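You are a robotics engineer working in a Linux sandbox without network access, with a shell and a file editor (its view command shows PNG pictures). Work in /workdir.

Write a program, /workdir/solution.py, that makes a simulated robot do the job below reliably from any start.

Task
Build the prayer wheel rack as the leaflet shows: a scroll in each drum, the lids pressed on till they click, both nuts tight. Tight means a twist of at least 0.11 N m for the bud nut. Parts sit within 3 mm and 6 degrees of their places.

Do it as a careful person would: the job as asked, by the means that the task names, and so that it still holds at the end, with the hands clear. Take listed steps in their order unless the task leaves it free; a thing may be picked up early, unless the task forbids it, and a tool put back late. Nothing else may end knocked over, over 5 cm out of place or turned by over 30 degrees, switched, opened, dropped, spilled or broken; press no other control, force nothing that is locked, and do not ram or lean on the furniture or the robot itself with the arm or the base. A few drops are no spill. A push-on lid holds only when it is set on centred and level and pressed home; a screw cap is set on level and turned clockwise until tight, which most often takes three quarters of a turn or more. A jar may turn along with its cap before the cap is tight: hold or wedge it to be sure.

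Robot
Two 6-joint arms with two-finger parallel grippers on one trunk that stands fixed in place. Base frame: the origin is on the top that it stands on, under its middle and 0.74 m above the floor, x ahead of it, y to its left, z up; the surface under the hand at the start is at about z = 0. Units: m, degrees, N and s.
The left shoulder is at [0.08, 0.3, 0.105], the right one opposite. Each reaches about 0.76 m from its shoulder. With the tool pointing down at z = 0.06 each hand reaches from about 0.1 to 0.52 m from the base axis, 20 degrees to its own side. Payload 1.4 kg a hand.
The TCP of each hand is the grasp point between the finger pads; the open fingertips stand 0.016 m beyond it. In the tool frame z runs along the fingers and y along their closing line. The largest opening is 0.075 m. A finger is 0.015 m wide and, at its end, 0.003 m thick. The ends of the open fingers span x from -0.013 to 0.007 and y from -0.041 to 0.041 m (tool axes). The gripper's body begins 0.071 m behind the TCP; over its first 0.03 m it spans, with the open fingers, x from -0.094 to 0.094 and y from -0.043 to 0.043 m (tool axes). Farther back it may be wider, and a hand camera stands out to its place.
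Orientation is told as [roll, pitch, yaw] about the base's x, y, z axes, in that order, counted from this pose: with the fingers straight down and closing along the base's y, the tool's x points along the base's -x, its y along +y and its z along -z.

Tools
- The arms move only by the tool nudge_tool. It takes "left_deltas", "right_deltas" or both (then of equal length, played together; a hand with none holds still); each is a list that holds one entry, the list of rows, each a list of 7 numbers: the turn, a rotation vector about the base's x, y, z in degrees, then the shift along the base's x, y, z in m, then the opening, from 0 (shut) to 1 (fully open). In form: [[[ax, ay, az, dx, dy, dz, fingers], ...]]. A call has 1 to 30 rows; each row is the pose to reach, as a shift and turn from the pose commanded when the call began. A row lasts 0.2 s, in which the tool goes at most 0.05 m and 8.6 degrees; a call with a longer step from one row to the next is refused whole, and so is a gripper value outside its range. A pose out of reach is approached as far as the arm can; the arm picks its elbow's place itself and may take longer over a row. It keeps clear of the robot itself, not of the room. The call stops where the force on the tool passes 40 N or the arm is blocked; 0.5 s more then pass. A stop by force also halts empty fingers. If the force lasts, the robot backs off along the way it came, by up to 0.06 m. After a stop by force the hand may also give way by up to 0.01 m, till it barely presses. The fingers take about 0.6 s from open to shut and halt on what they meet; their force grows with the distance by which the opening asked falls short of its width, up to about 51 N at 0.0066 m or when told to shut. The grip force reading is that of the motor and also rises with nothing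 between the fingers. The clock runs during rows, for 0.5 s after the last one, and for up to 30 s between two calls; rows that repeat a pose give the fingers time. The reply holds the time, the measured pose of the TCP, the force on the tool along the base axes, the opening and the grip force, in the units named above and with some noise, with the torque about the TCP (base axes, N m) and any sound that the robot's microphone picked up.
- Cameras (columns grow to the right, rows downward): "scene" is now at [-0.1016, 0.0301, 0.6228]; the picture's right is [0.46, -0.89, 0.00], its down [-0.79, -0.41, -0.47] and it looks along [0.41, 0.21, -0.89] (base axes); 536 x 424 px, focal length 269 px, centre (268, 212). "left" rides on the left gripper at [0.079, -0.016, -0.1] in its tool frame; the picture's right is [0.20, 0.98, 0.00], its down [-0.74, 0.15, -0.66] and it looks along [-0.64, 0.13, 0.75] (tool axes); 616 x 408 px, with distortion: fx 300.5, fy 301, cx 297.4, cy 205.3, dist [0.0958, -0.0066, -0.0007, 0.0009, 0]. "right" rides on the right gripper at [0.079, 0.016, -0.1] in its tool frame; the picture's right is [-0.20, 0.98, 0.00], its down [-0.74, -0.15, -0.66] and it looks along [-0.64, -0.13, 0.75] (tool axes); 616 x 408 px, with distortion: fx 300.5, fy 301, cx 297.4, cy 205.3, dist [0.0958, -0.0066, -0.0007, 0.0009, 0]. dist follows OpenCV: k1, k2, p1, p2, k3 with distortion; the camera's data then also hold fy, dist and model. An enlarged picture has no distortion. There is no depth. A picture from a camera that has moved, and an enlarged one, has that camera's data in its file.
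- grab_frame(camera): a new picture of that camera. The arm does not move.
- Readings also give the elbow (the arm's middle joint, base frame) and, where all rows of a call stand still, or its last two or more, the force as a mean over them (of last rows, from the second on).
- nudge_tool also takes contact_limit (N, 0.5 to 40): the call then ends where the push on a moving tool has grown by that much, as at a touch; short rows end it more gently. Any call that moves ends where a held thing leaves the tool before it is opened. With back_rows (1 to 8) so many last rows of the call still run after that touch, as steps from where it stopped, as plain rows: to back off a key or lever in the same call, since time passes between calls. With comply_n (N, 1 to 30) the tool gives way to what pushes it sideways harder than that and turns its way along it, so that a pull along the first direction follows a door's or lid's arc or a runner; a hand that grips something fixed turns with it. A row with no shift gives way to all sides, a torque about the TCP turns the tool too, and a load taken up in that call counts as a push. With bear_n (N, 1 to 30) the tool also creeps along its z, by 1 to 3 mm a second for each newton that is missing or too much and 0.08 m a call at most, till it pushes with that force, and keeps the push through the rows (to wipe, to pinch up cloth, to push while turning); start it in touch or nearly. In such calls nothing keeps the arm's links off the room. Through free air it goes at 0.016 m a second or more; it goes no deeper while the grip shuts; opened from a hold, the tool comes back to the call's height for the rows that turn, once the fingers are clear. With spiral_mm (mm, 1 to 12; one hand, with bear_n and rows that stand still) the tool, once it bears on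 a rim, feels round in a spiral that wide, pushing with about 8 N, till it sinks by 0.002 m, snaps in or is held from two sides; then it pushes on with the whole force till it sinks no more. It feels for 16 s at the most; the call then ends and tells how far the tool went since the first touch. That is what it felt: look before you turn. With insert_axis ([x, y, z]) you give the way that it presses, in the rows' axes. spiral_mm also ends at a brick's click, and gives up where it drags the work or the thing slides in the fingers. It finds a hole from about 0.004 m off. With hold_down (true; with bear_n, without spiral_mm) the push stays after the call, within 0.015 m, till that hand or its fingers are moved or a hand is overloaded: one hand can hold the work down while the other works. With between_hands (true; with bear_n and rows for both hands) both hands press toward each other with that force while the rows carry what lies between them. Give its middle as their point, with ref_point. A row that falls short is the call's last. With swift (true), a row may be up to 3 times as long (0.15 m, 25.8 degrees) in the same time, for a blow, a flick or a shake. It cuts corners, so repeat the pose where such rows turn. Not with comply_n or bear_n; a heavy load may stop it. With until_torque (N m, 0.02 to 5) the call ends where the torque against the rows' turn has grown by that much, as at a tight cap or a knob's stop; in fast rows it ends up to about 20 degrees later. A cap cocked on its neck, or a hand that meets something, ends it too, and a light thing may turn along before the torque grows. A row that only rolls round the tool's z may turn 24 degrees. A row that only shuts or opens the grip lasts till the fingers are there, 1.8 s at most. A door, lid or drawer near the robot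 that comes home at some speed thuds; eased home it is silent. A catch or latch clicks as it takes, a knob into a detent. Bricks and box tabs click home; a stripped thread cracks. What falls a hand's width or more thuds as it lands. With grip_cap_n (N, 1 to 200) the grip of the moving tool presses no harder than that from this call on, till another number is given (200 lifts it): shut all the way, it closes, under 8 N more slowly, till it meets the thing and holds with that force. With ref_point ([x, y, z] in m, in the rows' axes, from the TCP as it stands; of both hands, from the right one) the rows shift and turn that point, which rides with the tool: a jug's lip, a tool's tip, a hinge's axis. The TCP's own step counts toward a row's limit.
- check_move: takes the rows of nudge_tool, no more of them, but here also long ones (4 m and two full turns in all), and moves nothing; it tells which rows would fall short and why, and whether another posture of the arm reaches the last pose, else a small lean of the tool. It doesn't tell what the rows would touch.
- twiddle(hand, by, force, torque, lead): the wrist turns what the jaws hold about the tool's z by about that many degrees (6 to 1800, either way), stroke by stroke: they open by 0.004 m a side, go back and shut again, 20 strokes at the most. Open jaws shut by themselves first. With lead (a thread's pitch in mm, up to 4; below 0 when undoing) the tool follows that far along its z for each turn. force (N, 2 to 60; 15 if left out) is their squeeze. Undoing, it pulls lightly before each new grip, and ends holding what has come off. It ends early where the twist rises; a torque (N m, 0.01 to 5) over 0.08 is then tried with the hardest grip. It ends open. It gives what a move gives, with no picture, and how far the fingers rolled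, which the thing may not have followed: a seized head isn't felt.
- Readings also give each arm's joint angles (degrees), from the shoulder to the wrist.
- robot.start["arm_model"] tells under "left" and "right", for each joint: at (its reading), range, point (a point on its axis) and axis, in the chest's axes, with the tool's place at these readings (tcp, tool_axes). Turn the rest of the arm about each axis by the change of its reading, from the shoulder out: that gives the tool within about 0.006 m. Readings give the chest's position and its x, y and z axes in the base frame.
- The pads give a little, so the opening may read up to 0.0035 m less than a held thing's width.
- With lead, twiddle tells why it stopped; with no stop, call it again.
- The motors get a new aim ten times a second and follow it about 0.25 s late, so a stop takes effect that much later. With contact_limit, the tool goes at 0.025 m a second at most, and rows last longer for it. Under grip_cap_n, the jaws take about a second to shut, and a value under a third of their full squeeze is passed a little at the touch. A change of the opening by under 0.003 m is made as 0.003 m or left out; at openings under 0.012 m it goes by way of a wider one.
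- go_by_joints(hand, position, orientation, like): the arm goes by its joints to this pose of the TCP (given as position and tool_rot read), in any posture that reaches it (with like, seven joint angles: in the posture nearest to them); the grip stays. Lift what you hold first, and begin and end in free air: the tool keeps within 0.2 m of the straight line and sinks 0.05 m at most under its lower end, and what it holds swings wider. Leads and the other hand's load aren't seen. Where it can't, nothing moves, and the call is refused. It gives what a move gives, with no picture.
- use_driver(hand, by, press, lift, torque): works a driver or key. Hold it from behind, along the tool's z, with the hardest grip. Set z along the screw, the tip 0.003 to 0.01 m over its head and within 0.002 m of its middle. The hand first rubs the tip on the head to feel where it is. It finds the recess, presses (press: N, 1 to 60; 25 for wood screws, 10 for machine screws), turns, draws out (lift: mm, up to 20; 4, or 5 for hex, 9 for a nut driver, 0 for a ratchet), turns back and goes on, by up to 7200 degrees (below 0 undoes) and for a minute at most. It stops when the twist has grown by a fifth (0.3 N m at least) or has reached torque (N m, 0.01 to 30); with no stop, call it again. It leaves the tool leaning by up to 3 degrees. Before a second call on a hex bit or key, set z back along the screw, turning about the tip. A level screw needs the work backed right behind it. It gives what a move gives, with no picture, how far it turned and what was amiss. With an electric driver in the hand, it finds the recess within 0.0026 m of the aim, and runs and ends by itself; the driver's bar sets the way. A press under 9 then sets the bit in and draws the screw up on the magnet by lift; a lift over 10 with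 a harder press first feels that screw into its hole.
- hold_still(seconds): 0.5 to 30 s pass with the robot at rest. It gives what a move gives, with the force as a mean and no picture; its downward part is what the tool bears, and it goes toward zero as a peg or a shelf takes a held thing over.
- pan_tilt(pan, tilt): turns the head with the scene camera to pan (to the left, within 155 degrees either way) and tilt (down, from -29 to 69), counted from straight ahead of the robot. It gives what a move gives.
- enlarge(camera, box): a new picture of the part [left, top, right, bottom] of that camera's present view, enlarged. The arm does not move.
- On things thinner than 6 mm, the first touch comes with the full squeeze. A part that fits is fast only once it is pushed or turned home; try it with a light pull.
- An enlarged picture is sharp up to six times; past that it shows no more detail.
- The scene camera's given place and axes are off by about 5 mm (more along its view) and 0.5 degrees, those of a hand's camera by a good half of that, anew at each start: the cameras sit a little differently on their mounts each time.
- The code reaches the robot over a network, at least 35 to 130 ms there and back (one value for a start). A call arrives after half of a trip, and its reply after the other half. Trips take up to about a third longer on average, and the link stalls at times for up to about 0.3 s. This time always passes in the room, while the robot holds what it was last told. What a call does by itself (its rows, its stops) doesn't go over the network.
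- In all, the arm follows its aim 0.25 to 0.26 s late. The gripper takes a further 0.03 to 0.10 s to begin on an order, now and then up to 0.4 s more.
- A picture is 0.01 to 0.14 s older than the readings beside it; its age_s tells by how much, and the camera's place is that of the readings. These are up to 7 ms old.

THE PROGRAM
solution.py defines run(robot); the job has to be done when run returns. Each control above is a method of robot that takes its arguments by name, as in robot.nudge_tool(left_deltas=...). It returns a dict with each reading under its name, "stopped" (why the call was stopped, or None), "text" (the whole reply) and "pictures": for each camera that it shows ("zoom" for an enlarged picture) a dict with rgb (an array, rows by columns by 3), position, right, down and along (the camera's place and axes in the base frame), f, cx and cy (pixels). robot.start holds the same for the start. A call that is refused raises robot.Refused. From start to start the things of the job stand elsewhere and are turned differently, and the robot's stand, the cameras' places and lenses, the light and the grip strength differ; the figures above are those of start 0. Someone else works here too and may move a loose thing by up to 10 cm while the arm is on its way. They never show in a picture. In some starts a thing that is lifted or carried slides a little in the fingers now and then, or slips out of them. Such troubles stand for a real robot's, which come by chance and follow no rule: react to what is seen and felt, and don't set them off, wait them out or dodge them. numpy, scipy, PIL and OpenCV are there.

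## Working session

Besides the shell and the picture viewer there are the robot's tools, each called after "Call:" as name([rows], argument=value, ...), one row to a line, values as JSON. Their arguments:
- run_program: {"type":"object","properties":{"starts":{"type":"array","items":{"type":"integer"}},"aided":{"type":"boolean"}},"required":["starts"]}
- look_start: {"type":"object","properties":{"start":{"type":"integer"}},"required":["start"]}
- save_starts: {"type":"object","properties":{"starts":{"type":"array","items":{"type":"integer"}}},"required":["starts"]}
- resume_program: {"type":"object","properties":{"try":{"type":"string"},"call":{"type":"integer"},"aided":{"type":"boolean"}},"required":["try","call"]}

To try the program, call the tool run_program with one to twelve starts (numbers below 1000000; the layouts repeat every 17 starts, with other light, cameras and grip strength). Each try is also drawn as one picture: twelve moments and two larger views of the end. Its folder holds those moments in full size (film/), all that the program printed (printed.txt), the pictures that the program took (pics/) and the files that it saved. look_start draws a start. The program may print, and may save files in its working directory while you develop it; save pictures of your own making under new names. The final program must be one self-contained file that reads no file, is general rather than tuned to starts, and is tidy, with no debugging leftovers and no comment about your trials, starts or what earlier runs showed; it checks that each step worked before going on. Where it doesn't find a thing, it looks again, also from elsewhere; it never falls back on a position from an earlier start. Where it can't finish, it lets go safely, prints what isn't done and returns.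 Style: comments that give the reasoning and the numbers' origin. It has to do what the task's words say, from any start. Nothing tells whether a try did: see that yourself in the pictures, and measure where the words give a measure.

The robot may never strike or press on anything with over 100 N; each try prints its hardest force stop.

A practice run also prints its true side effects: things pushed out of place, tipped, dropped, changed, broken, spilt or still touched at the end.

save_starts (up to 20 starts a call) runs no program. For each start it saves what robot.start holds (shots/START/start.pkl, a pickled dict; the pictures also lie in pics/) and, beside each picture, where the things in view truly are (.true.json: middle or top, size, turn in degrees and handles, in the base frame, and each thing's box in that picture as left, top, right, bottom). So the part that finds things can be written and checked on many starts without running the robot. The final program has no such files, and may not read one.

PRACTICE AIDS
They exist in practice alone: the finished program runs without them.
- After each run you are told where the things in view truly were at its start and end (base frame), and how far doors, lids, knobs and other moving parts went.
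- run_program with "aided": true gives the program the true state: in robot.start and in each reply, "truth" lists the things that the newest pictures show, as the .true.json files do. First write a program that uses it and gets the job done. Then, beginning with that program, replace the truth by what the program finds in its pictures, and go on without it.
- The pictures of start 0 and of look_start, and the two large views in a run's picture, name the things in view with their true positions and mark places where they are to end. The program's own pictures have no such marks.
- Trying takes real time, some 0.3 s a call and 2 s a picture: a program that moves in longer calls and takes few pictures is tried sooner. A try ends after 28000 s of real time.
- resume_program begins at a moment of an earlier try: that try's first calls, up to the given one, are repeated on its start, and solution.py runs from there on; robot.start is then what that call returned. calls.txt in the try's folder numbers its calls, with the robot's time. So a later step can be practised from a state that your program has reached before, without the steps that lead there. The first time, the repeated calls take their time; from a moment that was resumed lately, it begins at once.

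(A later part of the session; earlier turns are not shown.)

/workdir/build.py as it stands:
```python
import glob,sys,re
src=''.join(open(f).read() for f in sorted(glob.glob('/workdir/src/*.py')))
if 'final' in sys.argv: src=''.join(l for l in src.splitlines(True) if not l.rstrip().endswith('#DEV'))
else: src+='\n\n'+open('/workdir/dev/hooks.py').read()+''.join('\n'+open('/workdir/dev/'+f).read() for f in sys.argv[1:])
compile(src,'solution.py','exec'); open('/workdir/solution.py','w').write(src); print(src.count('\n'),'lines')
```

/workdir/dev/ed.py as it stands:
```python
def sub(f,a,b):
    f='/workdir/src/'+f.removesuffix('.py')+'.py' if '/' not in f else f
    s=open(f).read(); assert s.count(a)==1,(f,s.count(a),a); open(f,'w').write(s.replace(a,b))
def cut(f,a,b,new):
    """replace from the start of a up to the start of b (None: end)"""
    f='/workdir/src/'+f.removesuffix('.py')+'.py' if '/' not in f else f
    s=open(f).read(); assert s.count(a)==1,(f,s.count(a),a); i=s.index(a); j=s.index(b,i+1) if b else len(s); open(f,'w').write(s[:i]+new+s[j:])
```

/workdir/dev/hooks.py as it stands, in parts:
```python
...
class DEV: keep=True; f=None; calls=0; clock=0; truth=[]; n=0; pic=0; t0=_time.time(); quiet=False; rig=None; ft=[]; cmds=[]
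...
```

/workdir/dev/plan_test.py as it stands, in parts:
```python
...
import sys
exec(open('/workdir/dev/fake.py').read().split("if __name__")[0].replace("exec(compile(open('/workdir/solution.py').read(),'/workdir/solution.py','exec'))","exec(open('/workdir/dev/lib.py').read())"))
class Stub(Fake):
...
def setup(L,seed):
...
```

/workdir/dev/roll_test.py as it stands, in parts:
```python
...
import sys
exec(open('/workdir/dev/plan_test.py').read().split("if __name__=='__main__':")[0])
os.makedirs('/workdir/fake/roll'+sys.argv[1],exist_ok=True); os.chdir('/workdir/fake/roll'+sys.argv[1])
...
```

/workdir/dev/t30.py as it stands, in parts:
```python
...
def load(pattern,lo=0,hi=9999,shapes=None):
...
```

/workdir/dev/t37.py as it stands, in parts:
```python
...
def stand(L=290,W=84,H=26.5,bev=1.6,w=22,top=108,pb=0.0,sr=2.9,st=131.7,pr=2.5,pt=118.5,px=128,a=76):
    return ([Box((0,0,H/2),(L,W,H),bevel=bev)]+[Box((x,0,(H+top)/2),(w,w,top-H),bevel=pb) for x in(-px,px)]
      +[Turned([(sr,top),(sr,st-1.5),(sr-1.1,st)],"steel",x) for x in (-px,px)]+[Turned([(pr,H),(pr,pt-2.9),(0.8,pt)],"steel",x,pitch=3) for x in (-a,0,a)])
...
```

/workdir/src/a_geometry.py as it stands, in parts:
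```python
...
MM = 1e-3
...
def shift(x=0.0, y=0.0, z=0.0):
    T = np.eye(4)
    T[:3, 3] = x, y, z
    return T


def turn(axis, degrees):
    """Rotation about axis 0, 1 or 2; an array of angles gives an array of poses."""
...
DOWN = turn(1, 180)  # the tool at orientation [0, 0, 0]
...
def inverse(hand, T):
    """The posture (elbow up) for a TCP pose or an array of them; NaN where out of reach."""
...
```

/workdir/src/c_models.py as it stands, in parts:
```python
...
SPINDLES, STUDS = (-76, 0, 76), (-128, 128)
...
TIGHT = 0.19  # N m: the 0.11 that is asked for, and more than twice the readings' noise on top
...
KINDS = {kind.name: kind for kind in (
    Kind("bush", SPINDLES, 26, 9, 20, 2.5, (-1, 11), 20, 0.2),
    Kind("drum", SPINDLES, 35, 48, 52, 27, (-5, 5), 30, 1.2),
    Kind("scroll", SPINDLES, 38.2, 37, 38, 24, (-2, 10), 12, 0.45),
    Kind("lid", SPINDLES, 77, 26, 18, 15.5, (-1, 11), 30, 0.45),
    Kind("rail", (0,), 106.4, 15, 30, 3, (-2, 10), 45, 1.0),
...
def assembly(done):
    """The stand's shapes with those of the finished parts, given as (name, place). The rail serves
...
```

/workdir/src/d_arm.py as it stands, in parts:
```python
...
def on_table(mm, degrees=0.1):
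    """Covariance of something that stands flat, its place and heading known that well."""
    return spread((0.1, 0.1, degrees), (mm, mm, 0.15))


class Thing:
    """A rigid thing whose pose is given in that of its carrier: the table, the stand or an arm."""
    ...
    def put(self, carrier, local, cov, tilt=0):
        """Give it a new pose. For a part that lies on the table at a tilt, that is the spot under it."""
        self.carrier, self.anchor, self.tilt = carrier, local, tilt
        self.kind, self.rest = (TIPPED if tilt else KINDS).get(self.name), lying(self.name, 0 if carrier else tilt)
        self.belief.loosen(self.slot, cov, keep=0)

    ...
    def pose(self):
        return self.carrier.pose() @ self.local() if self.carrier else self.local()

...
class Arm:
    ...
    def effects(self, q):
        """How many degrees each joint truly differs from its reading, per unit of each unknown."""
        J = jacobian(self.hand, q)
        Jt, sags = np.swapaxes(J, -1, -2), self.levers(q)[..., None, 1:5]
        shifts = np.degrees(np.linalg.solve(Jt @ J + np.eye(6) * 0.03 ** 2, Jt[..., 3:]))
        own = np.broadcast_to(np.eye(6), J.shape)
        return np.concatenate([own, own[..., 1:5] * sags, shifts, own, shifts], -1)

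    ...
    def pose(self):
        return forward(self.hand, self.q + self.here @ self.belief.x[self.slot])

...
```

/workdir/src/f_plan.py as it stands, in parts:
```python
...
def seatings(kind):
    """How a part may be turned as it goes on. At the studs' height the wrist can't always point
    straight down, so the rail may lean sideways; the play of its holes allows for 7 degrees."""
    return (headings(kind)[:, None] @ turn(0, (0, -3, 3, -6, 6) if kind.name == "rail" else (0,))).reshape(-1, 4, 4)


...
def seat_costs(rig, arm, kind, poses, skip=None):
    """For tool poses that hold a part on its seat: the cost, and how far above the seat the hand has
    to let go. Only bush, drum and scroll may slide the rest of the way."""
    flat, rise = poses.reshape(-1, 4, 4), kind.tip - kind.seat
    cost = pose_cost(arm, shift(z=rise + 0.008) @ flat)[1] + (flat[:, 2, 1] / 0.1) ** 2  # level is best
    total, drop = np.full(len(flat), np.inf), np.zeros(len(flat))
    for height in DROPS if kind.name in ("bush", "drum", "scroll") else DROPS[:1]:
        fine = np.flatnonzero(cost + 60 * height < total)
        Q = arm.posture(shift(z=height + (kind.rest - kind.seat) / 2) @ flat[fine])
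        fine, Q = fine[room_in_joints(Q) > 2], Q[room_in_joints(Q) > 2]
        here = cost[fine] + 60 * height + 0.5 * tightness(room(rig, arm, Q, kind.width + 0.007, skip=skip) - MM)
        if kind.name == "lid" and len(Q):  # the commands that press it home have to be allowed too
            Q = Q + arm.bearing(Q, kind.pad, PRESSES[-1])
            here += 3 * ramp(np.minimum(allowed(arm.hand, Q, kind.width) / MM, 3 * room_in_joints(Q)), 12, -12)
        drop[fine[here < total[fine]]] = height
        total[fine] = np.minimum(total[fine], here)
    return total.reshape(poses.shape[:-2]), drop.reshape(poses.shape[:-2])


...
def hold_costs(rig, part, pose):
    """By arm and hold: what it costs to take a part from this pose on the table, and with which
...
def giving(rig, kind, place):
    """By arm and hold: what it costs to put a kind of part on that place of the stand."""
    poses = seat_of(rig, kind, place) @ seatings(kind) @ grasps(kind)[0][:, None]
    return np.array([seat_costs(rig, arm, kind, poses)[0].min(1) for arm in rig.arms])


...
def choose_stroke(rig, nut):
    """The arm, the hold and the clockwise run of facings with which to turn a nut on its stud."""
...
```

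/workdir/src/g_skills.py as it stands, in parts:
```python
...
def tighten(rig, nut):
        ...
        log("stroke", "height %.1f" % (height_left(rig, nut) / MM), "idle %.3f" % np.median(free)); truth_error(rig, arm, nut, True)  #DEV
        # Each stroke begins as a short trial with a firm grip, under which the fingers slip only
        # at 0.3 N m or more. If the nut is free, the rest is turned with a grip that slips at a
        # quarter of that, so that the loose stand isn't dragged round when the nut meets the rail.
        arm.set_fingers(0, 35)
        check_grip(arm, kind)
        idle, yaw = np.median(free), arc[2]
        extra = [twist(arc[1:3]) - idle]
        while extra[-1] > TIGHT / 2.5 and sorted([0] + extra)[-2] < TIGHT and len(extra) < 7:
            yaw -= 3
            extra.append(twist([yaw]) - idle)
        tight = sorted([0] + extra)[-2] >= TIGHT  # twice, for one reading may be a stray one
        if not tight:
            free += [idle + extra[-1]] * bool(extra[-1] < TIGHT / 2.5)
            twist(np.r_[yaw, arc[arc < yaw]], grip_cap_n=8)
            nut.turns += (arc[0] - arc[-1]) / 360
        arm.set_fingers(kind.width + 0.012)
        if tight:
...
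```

```bash
cd /workdir && cat > dev/feas_test.py <<'EOF'
import sys
exec(open('/workdir/dev/plan_test.py').read().rsplit("if __name__",1)[0])
import gzip,pickle
DEV.quiet=True
if not os.path.exists('/workdir/dev/cal.pkl'):
    cal={}
    for d in sorted(glob.glob('/workdir/runs/0[234]*_start*/ck')):
        ns=sorted(int(f.split('.')[0]) for f in os.listdir(d))
        if ns and ns[-1]>100:
            c=pickle.load(gzip.open(f'{d}/{ns[-1]}.pkl.gz'))
            x=[c['belief']['x'][a[0]['slot']] for a in c['arms']]
            if len(x[0])==22: cal[d.split('start')[1]]=x
    pickle.dump(cal,open('/workdir/dev/cal.pkl','wb'))
cal=pickle.load(open('/workdir/dev/cal.pkl','rb')); X=np.array(list(cal.values()))
if sys.argv[1]=='x':
    print(X.shape); print(X.reshape(-1,22).std(0)[:13]); print(X.reshape(-1,22).min(0)[:13]); print(X.reshape(-1,22).max(0)[:13]); sys.exit()
L=int(sys.argv[1]); os.makedirs('/workdir/fake/f',exist_ok=True); os.chdir('/workdir/fake/f')
rig=setup(L,0); rig.things=[rig.stand]
flat=X.reshape(-1,22); a=rig.arms[0]; q=inverse('left',shift(0.3,0.3,0.14)@DOWN); E=flat@a.effects(q).T
pitch=E[:,1:4].sum(1); order=np.argsort(pitch)
res=[]
for k in list(order[:3])+list(order[-2:]):
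    for a in rig.arms: rig.belief.x[a.slot]=flat[k]*1.15
    rig.done=[]; row=[]
    for kind in KINDS.values():
        part=Thing(rig.belief,kind.name,shift(0.25,0)@turn(2,90),on_table(1))
        take=hold_costs(rig,part,part.pose())[0]
        worst=0
        for place in kind.places:
            rig.stand.shapes=assembly(rig.done+[(kind.name,p) for p in kind.places if p!=place])
            worst=max(worst,(giving(rig,kind,place)+take).min())
        row.append(worst); rig.done+=[(kind.name,p) for p in kind.places]
    rig.stand.shapes=assembly([d for d in rig.done if d[0]!='nut']); arcs=[]
    for place in STUDS:
        part.put(rig.stand,shift(place*MM,0,kind.rest),on_table(1))
        try: arcs.append(len(choose_stroke(rig,part)[2]))
        except Setback: arcs.append(0)
    res.append('p%.0f %s %s'%(pitch[k]*1.15,' '.join('%.0f'%v for v in row),min(arcs)))
print(L,' | '.join(res))
EOF
export OMP_NUM_THREADS=1; python dev/feas_test.py x; time (seq 0 16 | xargs -P2 -I{} python dev/feas_test.py {} 2>&1 | cut -c1-300)
```

```text
(60, 2, 22)
[0.567 0.702 0.887 2.893 1.314 2.014 1.547 1.317 1.763 1.899 0.013 0.003 0.004]
[-1.253 -2.762 -2.829 -6.934 -3.252 -4.346 -4.484 -2.951 -3.683 -3.61  -0.031 -0.007 -0.01 ]
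[1.43  1.87  3.582 6.258 3.4   5.591 7.411 4.984 6.412 7.887 0.03  0.013 0.015]
0 p-8 1 1 2 1 4 1 17 | p-7 1 1 2 1 4 1 17 | p-7 1 1 2 1 4 1 17 | p8 1 1 2 1 2 1 25 | p8 1 1 2 1 2 1 25
2 p-8 1 1 2 1 3 1 17 | p-7 1 1 2 1 3 1 17 | p-7 1 1 2 1 3 1 17 | p8 1 1 2 1 1 1 25 | p8 1 1 2 1 1 1 25
1 p-8 inf 3 7 inf inf inf 17 | p-7 inf 3 7 inf inf inf 17 | p-7 inf 3 7 inf inf inf 17 | p8 inf 3 7 inf inf inf 25 | p8 inf 3 7 inf inf inf 25
3 p-8 1 1 2 1 3 1 17 | p-7 1 1 2 1 3 1 17 | p-7 1 1 2 1 3 1 17 | p8 1 1 2 0 1 1 25 | p8 1 1 2 0 1 1 25
4 p-8 2 1 2 1 3 1 17 | p-7 2 1 2 1 3 1 17 | p-7 2 1 2 1 3 1 17 | p8 2 1 2 0 2 1 21 | p8 2 1 2 0 2 1 21
5 p-8 1 1 2 1 3 1 17 | p-7 1 1 2 1 3 1 17 | p-7 1 1 2 1 3 1 17 | p8 1 1 2 1 1 1 25 | p8 1 1 2 1 1 1 25
6 p-8 1 1 2 1 4 1 17 | p-7 1 1 2 1 4 1 17 | p-7 1 1 2 1 4 1 17 | p8 1 1 2 1 2 1 25 | p8 1 1 2 1 2 1 25
8 p-8 2 1 2 1 2 1 13 | p-7 2 1 2 1 2 1 17 | p-7 2 1 2 1 2 1 17 | p8 2 1 2 0 1 1 17 | p8 2 1 2 0 1 1 17
9 p-8 2 1 2 1 3 1 17 | p-7 2 1 2 1 3 1 17 | p-7 2 1 2 1 3 1 17 | p8 2 0 2 1 2 1 21 | p8 2 0 2 1 2 1 21
7 p-8 inf 3 7 inf inf inf 17 | p-7 inf 3 7 inf inf inf 17 | p-7 inf 3 7 inf inf inf 17 | p8 inf 3 7 inf inf inf 25 | p8 inf 3 7 inf inf inf 25
10 p-8 2 1 2 1 2 1 17 | p-7 2 1 2 1 2 1 17 | p-7 2 1 2 1 2 1 17 | p8 1 1 2 1 2 1 21 | p8 2 1 3 1 2 1 21
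12 p-8 1 1 2 1 3 1 17 | p-7 1 1 2 1 3 1 17 | p-7 1 1 2 1 3 1 17 | p8 1 1 2 0 1 1 25 | p8 1 1 2 0 1 1 25
11 p-8 inf 3 7 inf inf inf 17 | p-7 inf 3 7 inf inf inf 17 | p-7 inf 3 7 inf inf inf 17 | p8 inf 3 7 inf inf inf 25 | p8 inf 3 7 inf inf inf 25
13 p-8 2 1 2 1 4 1 17 | p-7 2 1 2 1 4 1 17 | p-7 2 1 2 1 4 1 17 | p8 2 1 2 1 2 1 21 | p8 2 1 2 1 2 1 21
14 p-8 1 1 2 1 3 1 17 | p-7 1 1 2 1 3 1 17 | p-7 1 1 2 1 3 1 17 | p8 1 1 2 1 2 1 25 | p8 1 1 2 1 2 1 25
15 p-8 2 1 2 1 2 1 17 | p-7 2 1 2 1 2 1 17 | p-7 2 1 2 1 2 1 17 | p8 2 1 2 0 1 1 21 | p8 2 1 2 0 1 1 21
16 p-8 2 1 3 1 2 1 13 | p-7 2 1 2 1 2 1 13 | p-7 2 1 2 1 2 1 13 | p8 2 0 2 1 1 1 17 | p8 2 0 2 1 1 1 17
real	7m11.651s
user	13m10.164s
sys	0m30.431s
```

```bash
cd /workdir && sed -i 's/take=hold_costs(rig,part,part.pose())\[0\]/take=np.minimum(*(hold_costs(rig,part,shift(0.3,y)@turn(2,20))[0] for y in (0.42,-0.42))) if L in (1,7,11) else hold_costs(rig,part,part.pose())[0]/' dev/feas_test.py; export OMP_NUM_THREADS=1; (echo 1; echo 7; echo 11) | xargs -P2 -I{} python dev/feas_test.py {} 2>&1 | cut -c1-300; python build.py; cp -r src bak/src_046
```

```text
7 p-8 2 1 2 1 1 1 17 | p-7 2 1 2 1 1 1 17 | p-7 2 1 2 1 1 1 17 | p8 1 0 2 0 1 1 25 | p8 1 0 2 0 1 1 25
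1 p-8 1 1 2 1 1 1 17 | p-7 1 1 2 1 1 1 17 | p-7 1 1 2 1 1 1 17 | p8 1 0 2 0 1 1 25 | p8 1 0 2 0 1 1 25
11 p-8 1 0 2 1 1 1 17 | p-7 1 0 2 1 1 1 17 | p-7 1 0 2 1 1 1 17 | p8 1 0 2 0 1 1 25 | p8 1 0 2 0 1 1 25
2674 lines
```

Call:
run_program(starts=[1017,1007,1011,1019,1010,1016], aided=true)

```text
start 1017: the program ran to its end; ended at 1487 s after 1768 calls; force stops 0; side effects: none; picture: runs/046_start1017/film.png
truly, at the start (base frame, m): wheel stand middle [0.29, 0.27, 0.066], turned -90.0 degrees; bearing bush middle [0.408, 0.277, 0.005], turned 104.0 degrees; wheel drum middle [0.441, 0.518, 0.024], turned 155.0 degrees; paper scroll middle [0.141, 0.776, 0.019], turned 29.0 degrees; wheel drum middle [0.066, 0.503, 0.024], turned -27.0 degrees; paper scroll middle [0.489, -0.169, 0.019], turned 179.0 degrees; bearing bush middle [0.335, -0.044, 0.005], turned 159.0 degrees; wheel drum middle [0.185, -0.156, 0.024], turned -128.0 degrees; paper scroll middle [0.283, 0.067, 0.019], turned 167.0 degrees; top rail middle [0.173, 0.295, 0.008], turned 75.0 degrees; drum lid middle [0.164, 0.659, 0.013], turned -38.0 degrees; drum lid middle [0.427, 0.152, 0.013], turned 12.0 degrees; drum lid middle [0.284, -0.11, 0.013], turned 12.0 degrees; bud nut middle [0.21, 0.524, 0.014], turned -58.0 degrees; bud nut middle [0.076, 0.12, 0.014], turned -116.0 degrees; lid middle [0.545, -0.33, 0.104], turned -90.0 degrees
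truly, at the end (base frame, m): wheel stand middle [0.29, 0.27, 0.066], turned -90.0 degrees; wheel drum middle [0.29, 0.346, 0.059], turned -163.0 degrees; wheel drum middle [0.29, 0.27, 0.059], turned -140.0 degrees; wheel drum middle [0.29, 0.194, 0.059], turned -111.0 degrees; top rail middle [0.289, 0.27, 0.114], turned -90.0 degrees; drum lid middle [0.29, 0.346, 0.09], turned -93.0 degrees; drum lid middle [0.29, 0.194, 0.09], turned 26.0 degrees; drum lid middle [0.29, 0.27, 0.09], turned 66.0 degrees; bud nut middle [0.29, 0.398, 0.135], turned 180.0 degrees; bud nut middle [0.29, 0.142, 0.135], turned -163.0 degrees; lid middle [0.545, -0.33, 0.104], turned -90.0 degrees; cinnabar jar middle [0.545, -0.33, 0.054], turned -90.0 degrees
lid: the right arm stopped: stopped in row 7 (right hand): the held thing left the tool; the commanded pose is now the measured one
rail: a pose is out of reach
rail: a pose is out of reach
nut: the left arm stopped: stopped in row 5 (left hand): the held thing left the tool; the commanded pose is now the measured one
nut: the left arm stopped: stopped in row 29 (left hand): the held thing left the tool; the commanded pose is now the measured one
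nut: the right arm stopped: stopped in row 6 (right hand): the held thing left the tool; the commanded pose is now the measured one
The rack is built.

start 1007: the program ran to its end; ended at 1187 s after 1378 calls; force stops 0; side effects: none; picture: runs/046_start1007/film.png
truly, at the start (base frame, m): wheel stand middle [0.362, -0.205, 0.066], turned -47.0 degrees; bearing bush middle [0.387, -0.111, 0.005], turned -160.0 degrees; wheel drum middle [0.16, -0.015, 0.024], turned -84.0 degrees; paper scroll middle [0.074, 0.072, 0.019], turned 55.0 degrees; bearing bush middle [0.206, -0.273, 0.005], turned 86.0 degrees; wheel drum middle [0.013, -0.175, 0.024], turned -52.0 degrees; paper scroll middle [0.301, -0.39, 0.019], turned -20.0 degrees; bearing bush middle [0.517, -0.402, 0.005], turned -88.0 degrees; wheel drum middle [0.752, -0.379, 0.024], turned 121.0 degrees; paper scroll middle [0.48, -0.173, 0.019], turned -163.0 degrees; top rail middle [0.31, -0.276, 0.008], turned 136.0 degrees; drum lid middle [0.077, -0.058, 0.013], turned 176.0 degrees; drum lid middle [0.658, -0.226, 0.013], turned 98.0 degrees; drum lid middle [0.571, -0.5, 0.013], turned -127.0 degrees; bud nut middle [0.243, -0.036, 0.014], turned 117.0 degrees; bud nut middle [0.656, -0.537, 0.014], turned -126.0 degrees
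truly, at the end (base frame, m): wheel stand middle [0.362, -0.206, 0.066], turned -47.0 degrees; wheel drum middle [0.414, -0.262, 0.059], turned -179.0 degrees; wheel drum middle [0.311, -0.149, 0.059], turned -52.0 degrees; wheel drum middle [0.362, -0.206, 0.059], turned 152.0 degrees; top rail middle [0.362, -0.205, 0.114], turned 133.0 degrees; drum lid middle [0.311, -0.149, 0.09], turned 129.0 degrees; drum lid middle [0.414, -0.262, 0.09], turned 87.0 degrees; drum lid middle [0.362, -0.206, 0.09], turned -92.0 degrees; bud nut middle [0.275, -0.112, 0.135], turned 83.0 degrees; bud nut middle [0.449, -0.3, 0.135], turned -128.0 degrees
The rack is built.

start 1011: the program ran to its end; ended at 1313 s after 1506 calls; force stops 0; side effects: none; picture: runs/046_start1011/film.png
truly, at the start (base frame, m): wheel stand middle [0.44, -0.235, 0.066], turned -49.0 degrees; bearing bush middle [0.43, -0.105, 0.005], turned 169.0 degrees; wheel drum middle [-0.072, -0.083, 0.024], turned -138.0 degrees; paper scroll middle [0.029, -0.142, 0.019], turned 66.0 degrees; bearing bush middle [0.404, -0.021, 0.005], turned -45.0 degrees; wheel drum middle [0.179, -0.06, 0.024], turned -73.0 degrees; paper scroll middle [0.583, -0.437, 0.019], turned 102.0 degrees; bearing bush middle [0.505, -0.418, 0.005], turned -164.0 degrees; wheel drum middle [0.668, -0.67, 0.024], turned 79.0 degrees; paper scroll middle [0.513, -0.482, 0.019], turned 47.0 degrees; top rail middle [0.275, -0.387, 0.008], turned 10.0 degrees; drum lid middle [0.257, 0.112, 0.013], turned 32.0 degrees; drum lid middle [0.684, -0.543, 0.013], turned -97.0 degrees; drum lid middle [0.652, -0.311, 0.013], turned -178.0 degrees; bud nut middle [0.271, -0.112, 0.014], turned 104.0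 degrees; bud nut middle [0.419, -0.426, 0.014], turned 46.0 degrees
truly, at the end (base frame, m): wheel stand middle [0.44, -0.235, 0.066], turned -49.0 degrees; bearing bush middle [0.44, -0.235, 0.031], turned 180.0 degrees; wheel drum middle [0.44, -0.235, 0.059], turned 125.0 degrees; wheel drum middle [0.39, -0.178, 0.059], turned -146.0 degrees; paper scroll middle [0.49, -0.293, 0.057], turned 104.0 degrees; bearing bush middle [0.39, -0.179, 0.031], turned -110.0 degrees; wheel drum middle [0.49, -0.293, 0.059], turned 97.0 degrees; paper scroll middle [0.439, -0.235, 0.057], turned 79.0 degrees; top rail middle [0.44, -0.236, 0.114], turned -49.0 degrees; drum lid middle [0.39, -0.178, 0.09], turned -4.0 degrees; drum lid middle [0.49, -0.293, 0.09], turned -76.0 degrees; drum lid middle [0.44, -0.235, 0.09], turned -140.0 degrees; bud nut middle [0.356, -0.139, 0.135], turned 58.0 degrees; bud nut middle [0.524, -0.332, 0.135], turned 60.0 degrees; beeswax tin middle [0.265, 0.35, 0.035], turned -45.0 degrees
drum: the right hand doesn't come to rest at the drum
scroll: the right arm stopped: stopped in row 6 (right hand): the held thing left the tool; the commanded pose is now the measured one
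The rack is built.

start 1019: the program ran to its end; ended at 1610 s after 1708 calls; force stops 0; side effects: none; picture: runs/046_start1019/film.png
truly, at the start (base frame, m): wheel stand middle [0.456, -0.239, 0.066], turned -47.0 degrees; wheel drum middle [0.185, -0.052, 0.024], turned 60.0 degrees; paper scroll middle [0.057, -0.125, 0.019], turned -88.0 degrees; bearing bush middle [0.273, -0.042, 0.005], turned -82.0 degrees; wheel drum middle [0.428, -0.05, 0.024], turned -76.0 degrees; paper scroll middle [0.333, -0.37, 0.019], turned -31.0 degrees; bearing bush middle [0.63, -0.291, 0.005], turned -160.0 degrees; wheel drum middle [0.708, -0.567, 0.024], turned -121.0 degrees; paper scroll middle [0.462, -0.521, 0.019], turned -133.0 degrees; top rail middle [0.381, -0.28, 0.008], turned -45.0 degrees; drum lid middle [0.248, 0.018, 0.013], turned 48.0 degrees; drum lid middle [0.539, -0.471, 0.013], turned 101.0 degrees; drum lid middle [0.653, -0.432, 0.013], turned -85.0 degrees; bud nut middle [0.265, -0.358, 0.014], turned -35.0 degrees; lid middle [0.265, 0.35, 0.065], turned -45.0 degrees; beeswax tin middle [0.265, 0.35, 0.035], turned -45.0 degrees
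truly, at the end (base frame, m): wheel stand middle [0.456, -0.24, 0.066], turned -47.0 degrees; wheel drum middle [0.405, -0.184, 0.059], turned -21.0 degrees; paper scroll middle [0.405, -0.184, 0.057], turned -125.0 degrees; wheel drum middle [0.508, -0.296, 0.059], turned -123.0 degrees; paper scroll middle [0.508, -0.295, 0.057], turned -21.0 degrees; wheel drum middle [0.456, -0.239, 0.059], turned -73.0 degrees; paper scroll middle [0.457, -0.24, 0.057], turned -100.0 degrees; top rail middle [0.456, -0.24, 0.114], turned 133.0 degrees; drum lid middle [0.405, -0.184, 0.09], turned 13.0 degrees; drum lid middle [0.456, -0.239, 0.09], turned 138.0 degrees; drum lid middle [0.508, -0.296, 0.09], turned -84.0 degrees; bud nut middle [0.369, -0.146, 0.135], turned 7.0 degrees; bud nut middle [0.543, -0.334, 0.135], turned 180.0 degrees; lid middle [0.265, 0.35, 0.065], turned -45.0 degrees; beeswax tin middle [0.265, 0.35, 0.035], turned -45.0 degrees
drum: the drum isn't seen where it was
nut: the nut doesn't get tight
The rack is built.

start 1010: the program ran to its end; ended at 1291 s after 1417 calls; force stops 0; side effects: none; picture: runs/046_start1010/film.png
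truly, at the start (base frame, m): wheel stand middle [0.29, 0.07, 0.066], turned -90.0 degrees; bearing bush middle [0.411, 0.181, 0.005], turned 57.0 degrees; wheel drum middle [0.225, 0.287, 0.024], turned -46.0 degrees; paper scroll middle [0.355, 0.516, 0.019], turned -108.0 degrees; wheel drum middle [0.394, 0.416, 0.024], turned -16.0 degrees; paper scroll middle [0.096, -0.003, 0.019], turned -134.0 degrees; bearing bush middle [0.078, 0.11, 0.005], turned 67.0 degrees; wheel drum middle [0.293, -0.256, 0.024], turned -133.0 degrees; paper scroll middle [0.389, -0.018, 0.019], turned -66.0 degrees; top rail middle [0.198, -0.033, 0.008], turned -86.0 degrees; drum lid middle [0.034, -0.114, 0.013], turned -3.0 degrees; drum lid middle [0.364, -0.136, 0.013], turned 174.0 degrees; bud nut middle [0.2, 0.166, 0.014], turned -111.0 degrees; bud nut middle [0.409, -0.277, 0.014], turned 114.0 degrees; lid middle [0.635, -0.43, 0.104], turned -90.0 degrees; lid middle [0.545, -0.53, 0.104], turned -90.0 degrees
truly, at the end (base frame, m): wheel stand middle [0.29, 0.07, 0.066], turned -90.0 degrees; wheel drum middle [0.29, 0.07, 0.059], turned -152.0 degrees; wheel drum middle [0.29, 0.146, 0.059], turned -107.0 degrees; wheel drum middle [0.29, -0.006, 0.059], turned -79.0 degrees; top rail middle [0.29, 0.07, 0.114], turned -90.0 degrees; drum lid middle [0.29, 0.146, 0.09], turned 71.0 degrees; drum lid middle [0.29, -0.006, 0.09], turned -9.0 degrees; drum lid middle [0.29, 0.07, 0.09], turned -157.0 degrees; bud nut middle [0.29, 0.198, 0.135], turned -59.0 degrees; bud nut middle [0.29, -0.058, 0.135], turned 143.0 degrees; lid middle [0.545, -0.53, 0.104], turned -90.0 degrees; cinnabar jar middle [0.545, -0.53, 0.054], turned -90.0 degrees; lid middle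 [0.585, 0.61, 0.065], turned -90.0 degrees
drum: the left arm stopped: stopped in row 6 (left hand): the held thing left the tool; the commanded pose is now the measured one
The rack is built.

start 1016: the program ran to its end; ended at 1296 s after 1313 calls; force stops 0; side effects: none; picture: runs/046_start1016/film.png
truly, at the start (base frame, m): wheel stand middle [0.254, -0.301, 0.066], turned -90.0 degrees; bearing bush middle [0.228, 0.029, 0.005], turned 167.0 degrees; wheel drum middle [0.06, -0.133, 0.024], turned -175.0 degrees; paper scroll middle [0.149, 0.108, 0.019], turned -88.0 degrees; bearing bush middle [0.179, -0.156, 0.005], turned -152.0 degrees; wheel drum middle [0.307, 0.103, 0.024], turned 177.0 degrees; bearing bush middle [0.264, -0.529, 0.005], turned -91.0 degrees; wheel drum middle [0.201, -0.706, 0.024], turned 10.0 degrees; paper scroll middle [0.048, -0.786, 0.019], turned 135.0 degrees; top rail middle [0.382, -0.334, 0.008], turned 79.0 degrees; drum lid middle [0.374, -0.12, 0.013], turned -164.0 degrees; drum lid middle [0.292, -0.858, 0.013], turned 74.0 degrees; drum lid middle [0.176, -0.621, 0.013], turned 6.0 degrees; bud nut middle [0.437, -0.033, 0.014], turned -18.0 degrees; bud nut middle [0.295, -0.675, 0.014], turned 48.0 degrees; lid middle [0.585, 0.21, 0.065], turned -90.0 degrees
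truly, at the end (base frame, m): wheel stand middle [0.253, -0.301, 0.066], turned -90.0 degrees; wheel drum middle [0.253, -0.226, 0.059], turned 135.0 degrees; top rail middle [0.253, -0.302, 0.114], turned 90.0 degrees; drum lid middle [0.253, -0.226, 0.09], turned -160.0 degrees; bud nut middle [0.253, -0.429, 0.135], turned -93.0 degrees; bud nut middle [0.253, -0.173, 0.135], turned 113.0 degrees; lid middle [0.585, 0.21, 0.065], turned -90.0 degrees; beeswax tin middle [0.585, 0.21, 0.035], turned -90.0 degrees; leaflet middle [0.611, -0.428, 0.133], turned -85.0 degrees
bush: the bush isn't where the move was planned
The rack is built.
```

```bash
cd /workdir; diff -r src bak/src_046 && echo same; n=$(grep "CHECKPOINT rail" runs/046_start1017/log.txt | head -1 | awk '{print $1}'); ./sg 046_start1017 $n $((n+260)) "SETB|put_on|held|PLAN|grope|threaded|set down|SEATED|align|SHORT|ERR" | cut -c1-150 | head -50
```

```text
same
 732 539.5 PLAN rail [0.1731 0.2951 0. ] left grasp 11 facing 0 lean 0 cost 3.76 None
 739 547.1 align rail 0 off 0.34 [0.08 0.26 0.12 -0.44 -0.36 -1.44]
 742 548.7 align rail 0 off 0.64 [-0.08 -0.11 -0.18 -1.12 -0.66 -0.41]
 746 552.1 held rail [0.25 -0.2 -0.51 -0.77 0.53 -0.86]
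 746 552.1 put_on rail 0 facing 7 drop 0.0 cost 2.26
 752 560.1 fit rail left BAD share 0.41 n 60 maha 2.2 d [0.02 -0.34 0.1 0.23 -0.04 0.02] sd [0.3885 0.1162 0.6202] f 300 swell -0.04
 756 562.9 SETBACK a pose is out of reach 
 798 578.1 put_on rail 0 facing 1 drop 0.0 cost 2.47
 802 584.4 fit rail left BAD share 0.34 n 59 maha 5.0 d [-0. -0.53 0.14 0.04 -0. 0.33] sd [0.4024 0.1269 0.7295] f 300 swell 0.12
 809 589.0 align stand 0 off 2.28 [-0.2 0.7 0.27 -1.88 -0.06 -1.17]
 809 589.0 SETBACK a pose is out of reach 
 812 591.3 TEXT go_by_joints 
 858 615.2 set down rail [0.2399 0.0303 0.007 ] off [-0.1049 0.3256 -0.5311] tilt 0 rest 0 cost 0.48
 862 618.2 PLAN rail [0.2399 0.0301 -0. ] left grasp 15 facing 0 lean 0 cost 4.51 None
 869 622.8 align rail 0 off 0.49 [-0.47 -0.21 -0.16 1.39 -0.72 1.17]
 872 624.4 align rail 0 off 0.48 [-0.45 -0.08 -0.18 0.91 -0.11 0.05]
 876 627.8 held rail [0.65 -0.1 -0.11 0.9 0.32 0.25]
 876 627.8 put_on rail 0 facing 9 drop 0.0 cost 3.91
 887 636.9 align stand 0 off 1.91 [0.06 0.54 0.36 -0.49 1.4 -0.29]
 890 638.8 align stand 1 off 1.57 [0.07 0.15 0.28 -0.41 1.15 -0.96]
 893 640.7 align stand 2 off 1.29 [0.04 -0.17 0.16 0.19 1.08 0.25]
 893 640.7 ERR rail view 2.6 lat 0.0 up -0.2 dist 140 | z -1.6 true [289. 271. 145.]
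 896 642.6 grope [-10.4 -8.61]
 897 642.6 threaded rail 0 0 [-0.01 -0.49 -0.19 1.1 -0.94 -9.03]
 897 642.6 ERR rail view 1.8 lat 0.5 up -0.6 dist 140 | z -1.5 true [289. 270. 131.]
 901 645.6 SEATED rail 0 True [-0.01 -0.14 105.76]
 901 645.6 ERR rail view 0.4 lat 0.4 up -0.5 dist 141 | z -0.6 true [290. 270. 114.]
 903 647.6 PLAN nut [0.2102 0.5248 0. ] left grasp 6 facing 60 lean 0 cost 1.10 None
 912 656.5 align nut 0 off 0.62 [0.48 -0.15 -0.21 1.16 1.67 1.55]
 916 658.4 align nut 0 off 2.18 [0.77 -0.46 -0.2 2.86 3.3 1.52]
 920 660.2 align nut 1 off 2.22 [0.8 -0.61 -0.24 2.92 3.4 1.44]
 924 662.1 align nut 2 off 1.53 [-0.39 0.34 -0.19 -1.52 -2.93 0.08]
 928 663.9 align nut 3 off 0.76 [-0.05 0.12 0.02 -0.5 -1.2 0.94]
 933 667.3 held nut [-0.25 -1.23 -0.01 -1.85 -0.17 1.66]
 933 667.3 put_on nut 128 facing 24 drop 0.0 cost 1.06
 936 670.4 TEXT nudge_tool left joints allow a turn about the tool's z of: [130.0, -120.0] | heard: thud | stopped in row 5 (left hand): the held thin
 936 670.4 SETBACK the left arm stopped: stopped in row 5 (left hand): the held thing left the tool; the commanded pose is now the measured one 
 938 672.1 TEXT go_by_joints 
```

```bash
cd /workdir && grep "SETB\|TIGHT\|STROKE\|threaded nut\|SEATED nut\|foot_top" runs/046_start1019/log.txt | sed "s/view.*| z/z/; s/stand.*//; s/'tilt': //; s/'foot_top_z': //" | cut -c1-130
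```

```text
 268  226.3 SETBACK the drum isn't seen where it was 
 852  739.0 threaded nut 0 0 [ 0.29 -0.47 -0.13  0.6   0.69 -3.59]
 857  741.9 SEATED nut 128 True [128.43  -0.36 127.68]
 859  744.3 STROKE right cost 2.15 [-285. -435.] tilt 20
 891  765.5 ERR nut z 0.0 true [ 369. -145.  141.] {'yaw': 13.0, 0, [0.127, 0.154]} 
 902  780.9 ERR nut z -0.4 true [ 369. -145.  141.] {'yaw': -133.0, 0, [0.127, 0.154]} 
 913  796.5 ERR nut z 0.3 true [ 369. -145.  140.] {'yaw': 76.0, 0, [0.127, 0.154]} 
 924  812.0 ERR nut z -0.5 true [ 369. -145.  140.] {'yaw': -74.0, 0, [0.126, 0.153]} 
 938  829.9 ERR nut z -0.1 true [ 369. -145.  139.] {'yaw': 139.0, 0, [0.126, 0.153]} 
 949  844.7 ERR nut z -0.3 true [ 369. -145.  139.] {'yaw': -12.0, 0, [0.125, 0.152]} 
 960  860.0 ERR nut z -0.6 true [ 369. -145.  139.] {'yaw': -161.0, 0, [0.125, 0.152]} 
 971  875.5 ERR nut z -0.0 true [ 369. -145.  138.] {'yaw': 52.0, 0, [0.125, 0.152]} 
 982  890.8 ERR nut z -0.3 true [ 369. -145.  138.] {'yaw': -99.0, 0, [0.124, 0.151]} 
 996  908.5 ERR nut z 0.3 true [ 369. -145.  137.] {'yaw': 113.0, 0, [0.124, 0.151]} 
1007  923.8 ERR nut z -0.1 true [ 369. -145.  137.] {'yaw': -35.0, 0, [0.123, 0.15]} 
1021  942.1 ERR nut z 0.6 true [ 369. -145.  136.] {'yaw': 176.0, 0, [0.123, 0.15]} 
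1032  957.7 ERR nut z 0.3 true [ 369. -145.  136.] {'yaw': 26.0, 0, [0.123, 0.15]} 
1043  973.2 ERR nut z -0.1 true [ 369. -145.  136.] {'yaw': -124.0, 0, [0.122, 0.149]} 
1057  991.0 ERR nut z 0.5 true [ 369. -145.  135.] {'yaw': 87.0, 0, [0.122, 0.149]} 
1071 1008.5 ERR nut z 0.3 true [ 369. -145.  135.] {'yaw': 11.0, 0, [0.121, 0.149]} 
1082 1016.8 TIGHT [0.14 0.18 0.22 0.24] height -0.2
1082 1016.8 ERR nut z 0.3 true [ 369. -145.  135.] {'yaw': 7.0, 0, [0.121, 0.148]} 
1145 1060.5 threaded nut 0 0 [ 0.1   0.42 -0.23 -1.    0.16 -3.03]
1150 1064.2 SEATED nut -128 True [-127.95    0.05  127.83]
1152 1066.8 STROKE right cost 2.84 [-307.5 -427.5] tilt 40
1189 1089.6 ERR nut z 0.5 true [ 543. -333.  141.] {'yaw': -168.0, 0, [0.128, 0.155]} 
1209 1109.5 ERR nut z 0.1 true [ 543. -333.  141.] {'yaw': 82.0, 0, [0.127, 0.154]} 
1223 1124.8 ERR nut z 1.0 true [ 543. -333.  140.] {'yaw': -38.0, 0, [0.127, 0.154]} 
1243 1144.5 ERR nut z 1.0 true [ 543. -333.  140.] {'yaw': -155.0, 0, [0.127, 0.154]} 
1263 1164.4 ERR nut z 0.7 true [ 543. -333.  140.] {'yaw': 85.0, 0, [0.126, 0.153]} 
1277 1180.1 ERR nut z 1.4 true [ 543. -333.  139.] {'yaw': -34.0, 0, [0.126, 0.153]} 
1291 1195.4 ERR nut z 1.1 true [ 543. -333.  139.] {'yaw': -150.0, 0, [0.126, 0.153]} 
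1305 1211.0 ERR nut z 0.9 true [ 543. -333.  139.] {'yaw': 92.0, 0, [0.125, 0.152]} 
1325 1230.6 ERR nut z 1.4 true [ 543. -333.  138.] {'yaw': -29.0, 0, [0.125, 0.152]} 
1342 1248.1 ERR nut z 1.8 true [ 543. -333.  138.] {'yaw': -143.0, 0, [0.125, 0.152]} 
1359 1265.5 ERR nut z 0.8 true [ 543. -333.  138.] {'yaw': 99.0, 0, [0.124, 0.151]} 
1373 1281.1 ERR nut z 1.5 true [ 543. -333.  137.] {'yaw': -17.0, 0, [0.124, 0.151]} 
1387 1296.8 ERR nut z 1.1 true [ 543. -333.  137.] {'yaw': -137.0, 0, [0.124, 0.151]} 
1404 1314.7 ERR nut z 0.7 true [ 543. -333.  137.] {'yaw': 101.0, 0, [0.123, 0.15]} 
1424 1334.1 ERR nut z 1.4 true [ 543. -333.  136.] {'yaw': -14.0, 0, [0.123, 0.15]} 
1438 1350.0 ERR nut z 1.1 true [ 543. -333.  136.] {'yaw': -125.0, 0, [0.123, 0.15]} 
1455 1367.9 ERR nut z 1.0 true [ 543. -333.  136.] {'yaw': 118.0, 0, [0.122, 0.149]} 
1469 1383.4 ERR nut z 1.7 true [ 543. -333.  135.] {'yaw': -1.0, 0, [0.122, 0.149]} 
1486 1401.2 ERR nut z 1.4 true [ 543. -333.  135.] {'yaw': -122.0, 0, [0.122, 0.149]} 
1500 1417.2 ERR nut z 1.2 true [ 543. -333.  135.] {'yaw': -170.0, 0, [0.122, 0.149]} 
1517 1435.3 ERR nut z 1.1 true [ 543. -334.  135.] {'yaw': -173.0, 0, [0.121, 0.149]} 
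1534 1452.8 ERR nut z 1.2 true [ 543. -334.  135.] {'yaw': -175.0, 0, [0.121, 0.148]} 
1550 1469.5 ERR nut z 1.3 true [ 543. -334.  135.] {'yaw': -175.0, 0, [0.121, 0.148]} 
1564 1485.0 ERR nut z 1.4 true [ 543. -334.  135.] {'yaw': -178.0, 0, [0.121, 0.148]} 
1583 1503.8 ERR nut z 1.2 true [ 543. -334.  135.] {'yaw': -179.0, 0, [0.121, 0.148]} 
1602 1522.8 ERR nut z 1.1 true [ 543. -334.  135.] {'yaw': -179.0, 0, [0.121, 0.148]} 
1618 1539.5 ERR nut z 0.8 true [ 543. -334.  135.] {'yaw': -179.0, 0, [0.121, 0.148]} 
1626 1552.6 SETBACK the nut doesn't get tight 
1651 1566.6 STROKE right cost 4.13 [-337.5 -427.5] tilt 40
1696 1597.0 ERR nut z 0.5 true [ 543. -334.  135.] {'yaw': -179.0, 0, [0.121, 0.148]} 
1703 1603.0 TIGHT [0.31 0.39] height 0.7
1703 1603.0 ERR nut z 0.5 true [ 543. -334.  135.] {'yaw': 180.0, 0, [0.121, 0.148]} 
```

```bash
cd /workdir && ./sg 046_start1019 1152 1710 "twist|stroke h" | awk '/stroke/{printf "\n%s h%s idle %s:", $1,$5,$7; next} {printf " %s:%s(%s)", $4,$5,$7}' | cut -c1-220; echo; grep -h "TIGHT" runs/04[3-6]*/log.txt | sed 's/.*TIGHT//' | tr '\n' ';' | cut -c1-2500
```

```text
 right:cost([-307.5) 8:0.116(43.7) 15:0.084(43.7) 22:0.092(43.7) 30:0.100(43.7)
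1183 hreal idle :
1189 h6.4 idle 0.092: nut:view(lat) 15:0.156(25.1) 120:0.134(25.3)
1197 hreal idle :
1209 h5.8 idle 0.096: nut:view(lat) 15:0.113(24.6) 120:0.121(25.1)
1217 hreal idle :
1223 h5.6 idle 0.100: nut:view(lat) 15:0.082(25.3) 120:0.106(25.8)
1231 hreal idle :
1243 h5.3 idle 0.096: nut:view(lat) 15:0.151(24.6) 120:0.136(25.3)
1251 hreal idle :
1263 h5.0 idle 0.100: nut:view(lat) 15:0.144(24.6) 120:0.130(25.3)
1271 hreal idle :
1277 h4.8 idle 0.106: nut:view(lat) 15:0.126(25.1) 120:0.133(25.6)
1285 hreal idle :
1291 h4.5 idle 0.113: nut:view(lat) 15:0.095(24.6) 120:0.126(25.1)
1299 hreal idle :
1305 h4.2 idle 0.106: nut:view(lat) 15:0.115(25.0) 120:0.125(25.4)
1313 hreal idle :
1325 h3.7 idle 0.113: nut:view(lat) 15:0.090(25.0) 120:0.162(25.3)
1333 hreal idle :
1342 h4.3 idle 0.106: nut:view(lat) 15:0.089(24.6) 120:0.105(25.1)
1350 hreal idle :
1359 h3.3 idle 0.100: nut:view(lat) 15:0.147(25.3) 120:0.142(25.8)
1367 hreal idle :
1373 h2.9 idle 0.106: nut:view(lat) 15:0.110(24.6) 120:0.167(25.0)
1381 hreal idle :
1387 h2.5 idle 0.110: nut:view(lat) 15:0.109(25.0) 120:0.155(25.3)
1395 hreal idle :
1404 h2.1 idle 0.110: nut:view(lat) 15:0.092(25.3) 120:0.141(25.6)
1412 hreal idle :
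1424 h1.8 idle 0.109: nut:view(lat) 15:0.089(24.6) 120:0.157(25.0)
1432 hreal idle :
1438 h1.3 idle 0.104: nut:view(lat) 15:0.105(25.1) 120:0.174(25.8)
1446 hreal idle :
1455 h1.3 idle 0.105: nut:view(lat) 15:0.116(24.6) 120:0.126(25.1)
1463 hreal idle :
1469 h1.0 idle 0.107: nut:view(lat) 15:0.097(25.0) 120:0.134(25.3)
1477 hreal idle :
1486 h0.7 idle 0.105: nut:view(lat) 15:0.082(25.1) 120:0.180(25.1)
1494 hreal idle :
1500 h0.7 idle 0.102: nut:view(lat) 15:0.146(24.6) 120:0.069(25.4)
1508 hreal idle :
1517 h0.5 idle 0.105: nut:view(lat) 15:0.138(25.0) 120:0.222(25.3)
1525 hreal idle :
1534 h0.6 idle 0.107: nut:view(lat) 15:0.185(25.0) 18:0.179(24.6) 120:0.072(25.4)
1544 hreal idle :
1550 h0.4 idle 0.109: nut:view(lat) 15:0.131(25.0) 120:0.184(25.3)
1558 hreal idle :
1564 h0.6 idle 0.110: nut:view(lat) 15:0.200(25.1) 18:0.130(25.0) 120:0.143(25.3)
1574 hreal idle :
1583 h0.5 idle 0.110: nut:view(lat) 15:0.196(25.1) 18:0.149(25.0) 120:0.150(25.3)
1593 hreal idle :
1602 h0.6 idle 0.112: nut:view(lat) 15:0.218(25.1) 18:0.186(25.0) 120:0.163(25.3)
1612 hreal idle :
1618 h0.1 idle 0.113: nut:view(lat) 15:0.165(25.1) 120:0.155(25.3) the:nut(get) go_by_joints:() right:cost([-337.5) 8:0.041(43.2) 15:0.067(43.2) 22:0.010(43.2) 30:0.093(43.2)
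1690 hreal idle :
1696 h0.7 idle 0.067: nut:view(lat) 15:0.381(24.6) 18:0.458(25.0) [0.31:0.39](0.7) nut:view(lat) []:real(cpu)

 [0.16 0.15 0.21 0.23] height 1.0; [0.2  0.29] height 2.4; [0.3  0.35] height 0.9; [0.1838 0.2452 0.2361] height 0.0; [0.2  0.27] height 0.0; [0.27 0.23] height 1.7; [0.35 0.36] height 0.4; [0.28 0.23] height 0.7; [0.33 0.26] height 0.3; [0.33 0.25] height 0.4; [0.11 0.15 0.22 0.2 ] height 0.0; [0.31 0.23] height 0.5; [0.1811 0.2105 0.269 ] height 0.8; [0.26 0.23] height 2.2; [0.23 0.3 ] height 0.3; [0.25 0.26] height -0.1; [0.22 0.24] height 1.0; [0.22 0.23] height 4.9; [0.21 0.32] height 2.9; [0.26 0.29] height 0.7; [0.09 0.16 0.21 0.25] height 0.7; [0.31 0.3 ] height 0.9; [0.33 0.37] height 1.5; [0.29 0.29] height 0.5; [0.13 0.15 0.17 0.23 0.31] height 0.3; [0.2105 0.1865 0.2574] height -0.2; [0.12 0.11 0.12 0.18 0.2  0.21] height -0.1; [0.41 0.34] height -1.2; [0.32 0.31] height 0.4; [0.27 0.26] height 0.7; [0.23 0.33] height 0.8; [0.15 0.17 0.25 0.3 ] height 2.1; [0.27 0.09 0.15 0.15 0.16 0.19] height 3.8; [0.31 0.36] height 1.3; [0.16 0.12 0.15 0.16 0.2  0.26] height 1.2; [0.14 0.18 0.22 0.24] height -0.2; [0.31 0.39] height 0.7;
```

```bash
cd /workdir && cat > /tmp/e4.py <<'EOF'
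import sys; sys.path.insert(0,'/workdir/dev')
from ed import *
sub('g_skills', """        while extra[-1] > TIGHT / 2.5 and sorted([0] + extra)[-2] < TIGHT and len(extra) < 7:
""", """        due = nut.turns > 6.5  # then it goes on even if nothing is felt yet, for a stretched arm winds up a long way
        while (due or extra[-1] > TIGHT / 2.5) and sorted([0] + extra)[-2] < TIGHT and len(extra) < 7:
""")
sub('f_plan', """so the rail may lean sideways; the play of its holes allows for 7 degrees.\"\"\"""", """so the rail may lean sideways; half way on, its holes' play allows 12 degrees.\"\"\"""")
sub('f_plan', "(0, -3, 3, -6, 6)", "(0, -4, 4, -8, 8)")
sub('f_plan', "(flat[:, 2, 1] / 0.1) ** 2", "6 * np.abs(flat[:, 2, 1])")
EOF
python /tmp/e4.py; python build.py; cp -r src bak/src_047; export OMP_NUM_THREADS=1; (echo 14; echo 3) | xargs -P2 -I{} python dev/plan_test.py {} 4 2>&1 | cut -c1-300; grep "put_on rail" fake/p14_4/log.txt fake/p3_4/log.txt; grep -h "put_on rail\|grope" runs/046_start10{07,11,19,10,16}/log.txt | cut -c1-100
```

```text
2675 lines
3 4 done 15 clock 352 real 35 
14 4 done 15 clock 369 real 36 
fake/p14_4/log.txt: 290  291.0 put_on rail 0 facing 0 drop 0.0 cost 1.33
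fake/p3_4/log.txt: 284  273.4 put_on rail 0 facing 5 drop 0.0 cost 1.48
 653  501.2 put_on rail 0 facing 5 drop 0.0 cost 1.27
 667  509.7 grope [-8.75 -8.53]
 847  663.7 put_on rail 0 facing 5 drop 0.0 cost 0.89
 870  682.1 grope [-0.84 -6.78]
 873  688.8 grope [ -4.76 -10.5 ]
 778  676.9 put_on rail 0 facing 7 drop 0.0 cost 1.04
 797  694.6 grope [-5.28 -1.3 ]
 800  701.5 grope [-6.19 -6.58]
 780  617.3 put_on rail 0 facing 0 drop 0.0 cost 0.47
 797  629.4 grope [-0.44 -3.98]
 800  636.2 grope [ -5.92 -10.89]
 688  550.9 put_on rail 0 facing 1 drop 0.0 cost 1.75
 705  562.3 grope [-0.41 -1.34]
 708  569.1 grope [-0.51 -2.35]
 711  576.0 grope [-0.13 -1.96]
 714  582.8 grope [-1.1  0.2]
 727  591.2 grope [-9.62 -1.9 ]
 730  598.0 grope [-12.95  -3.97]
```

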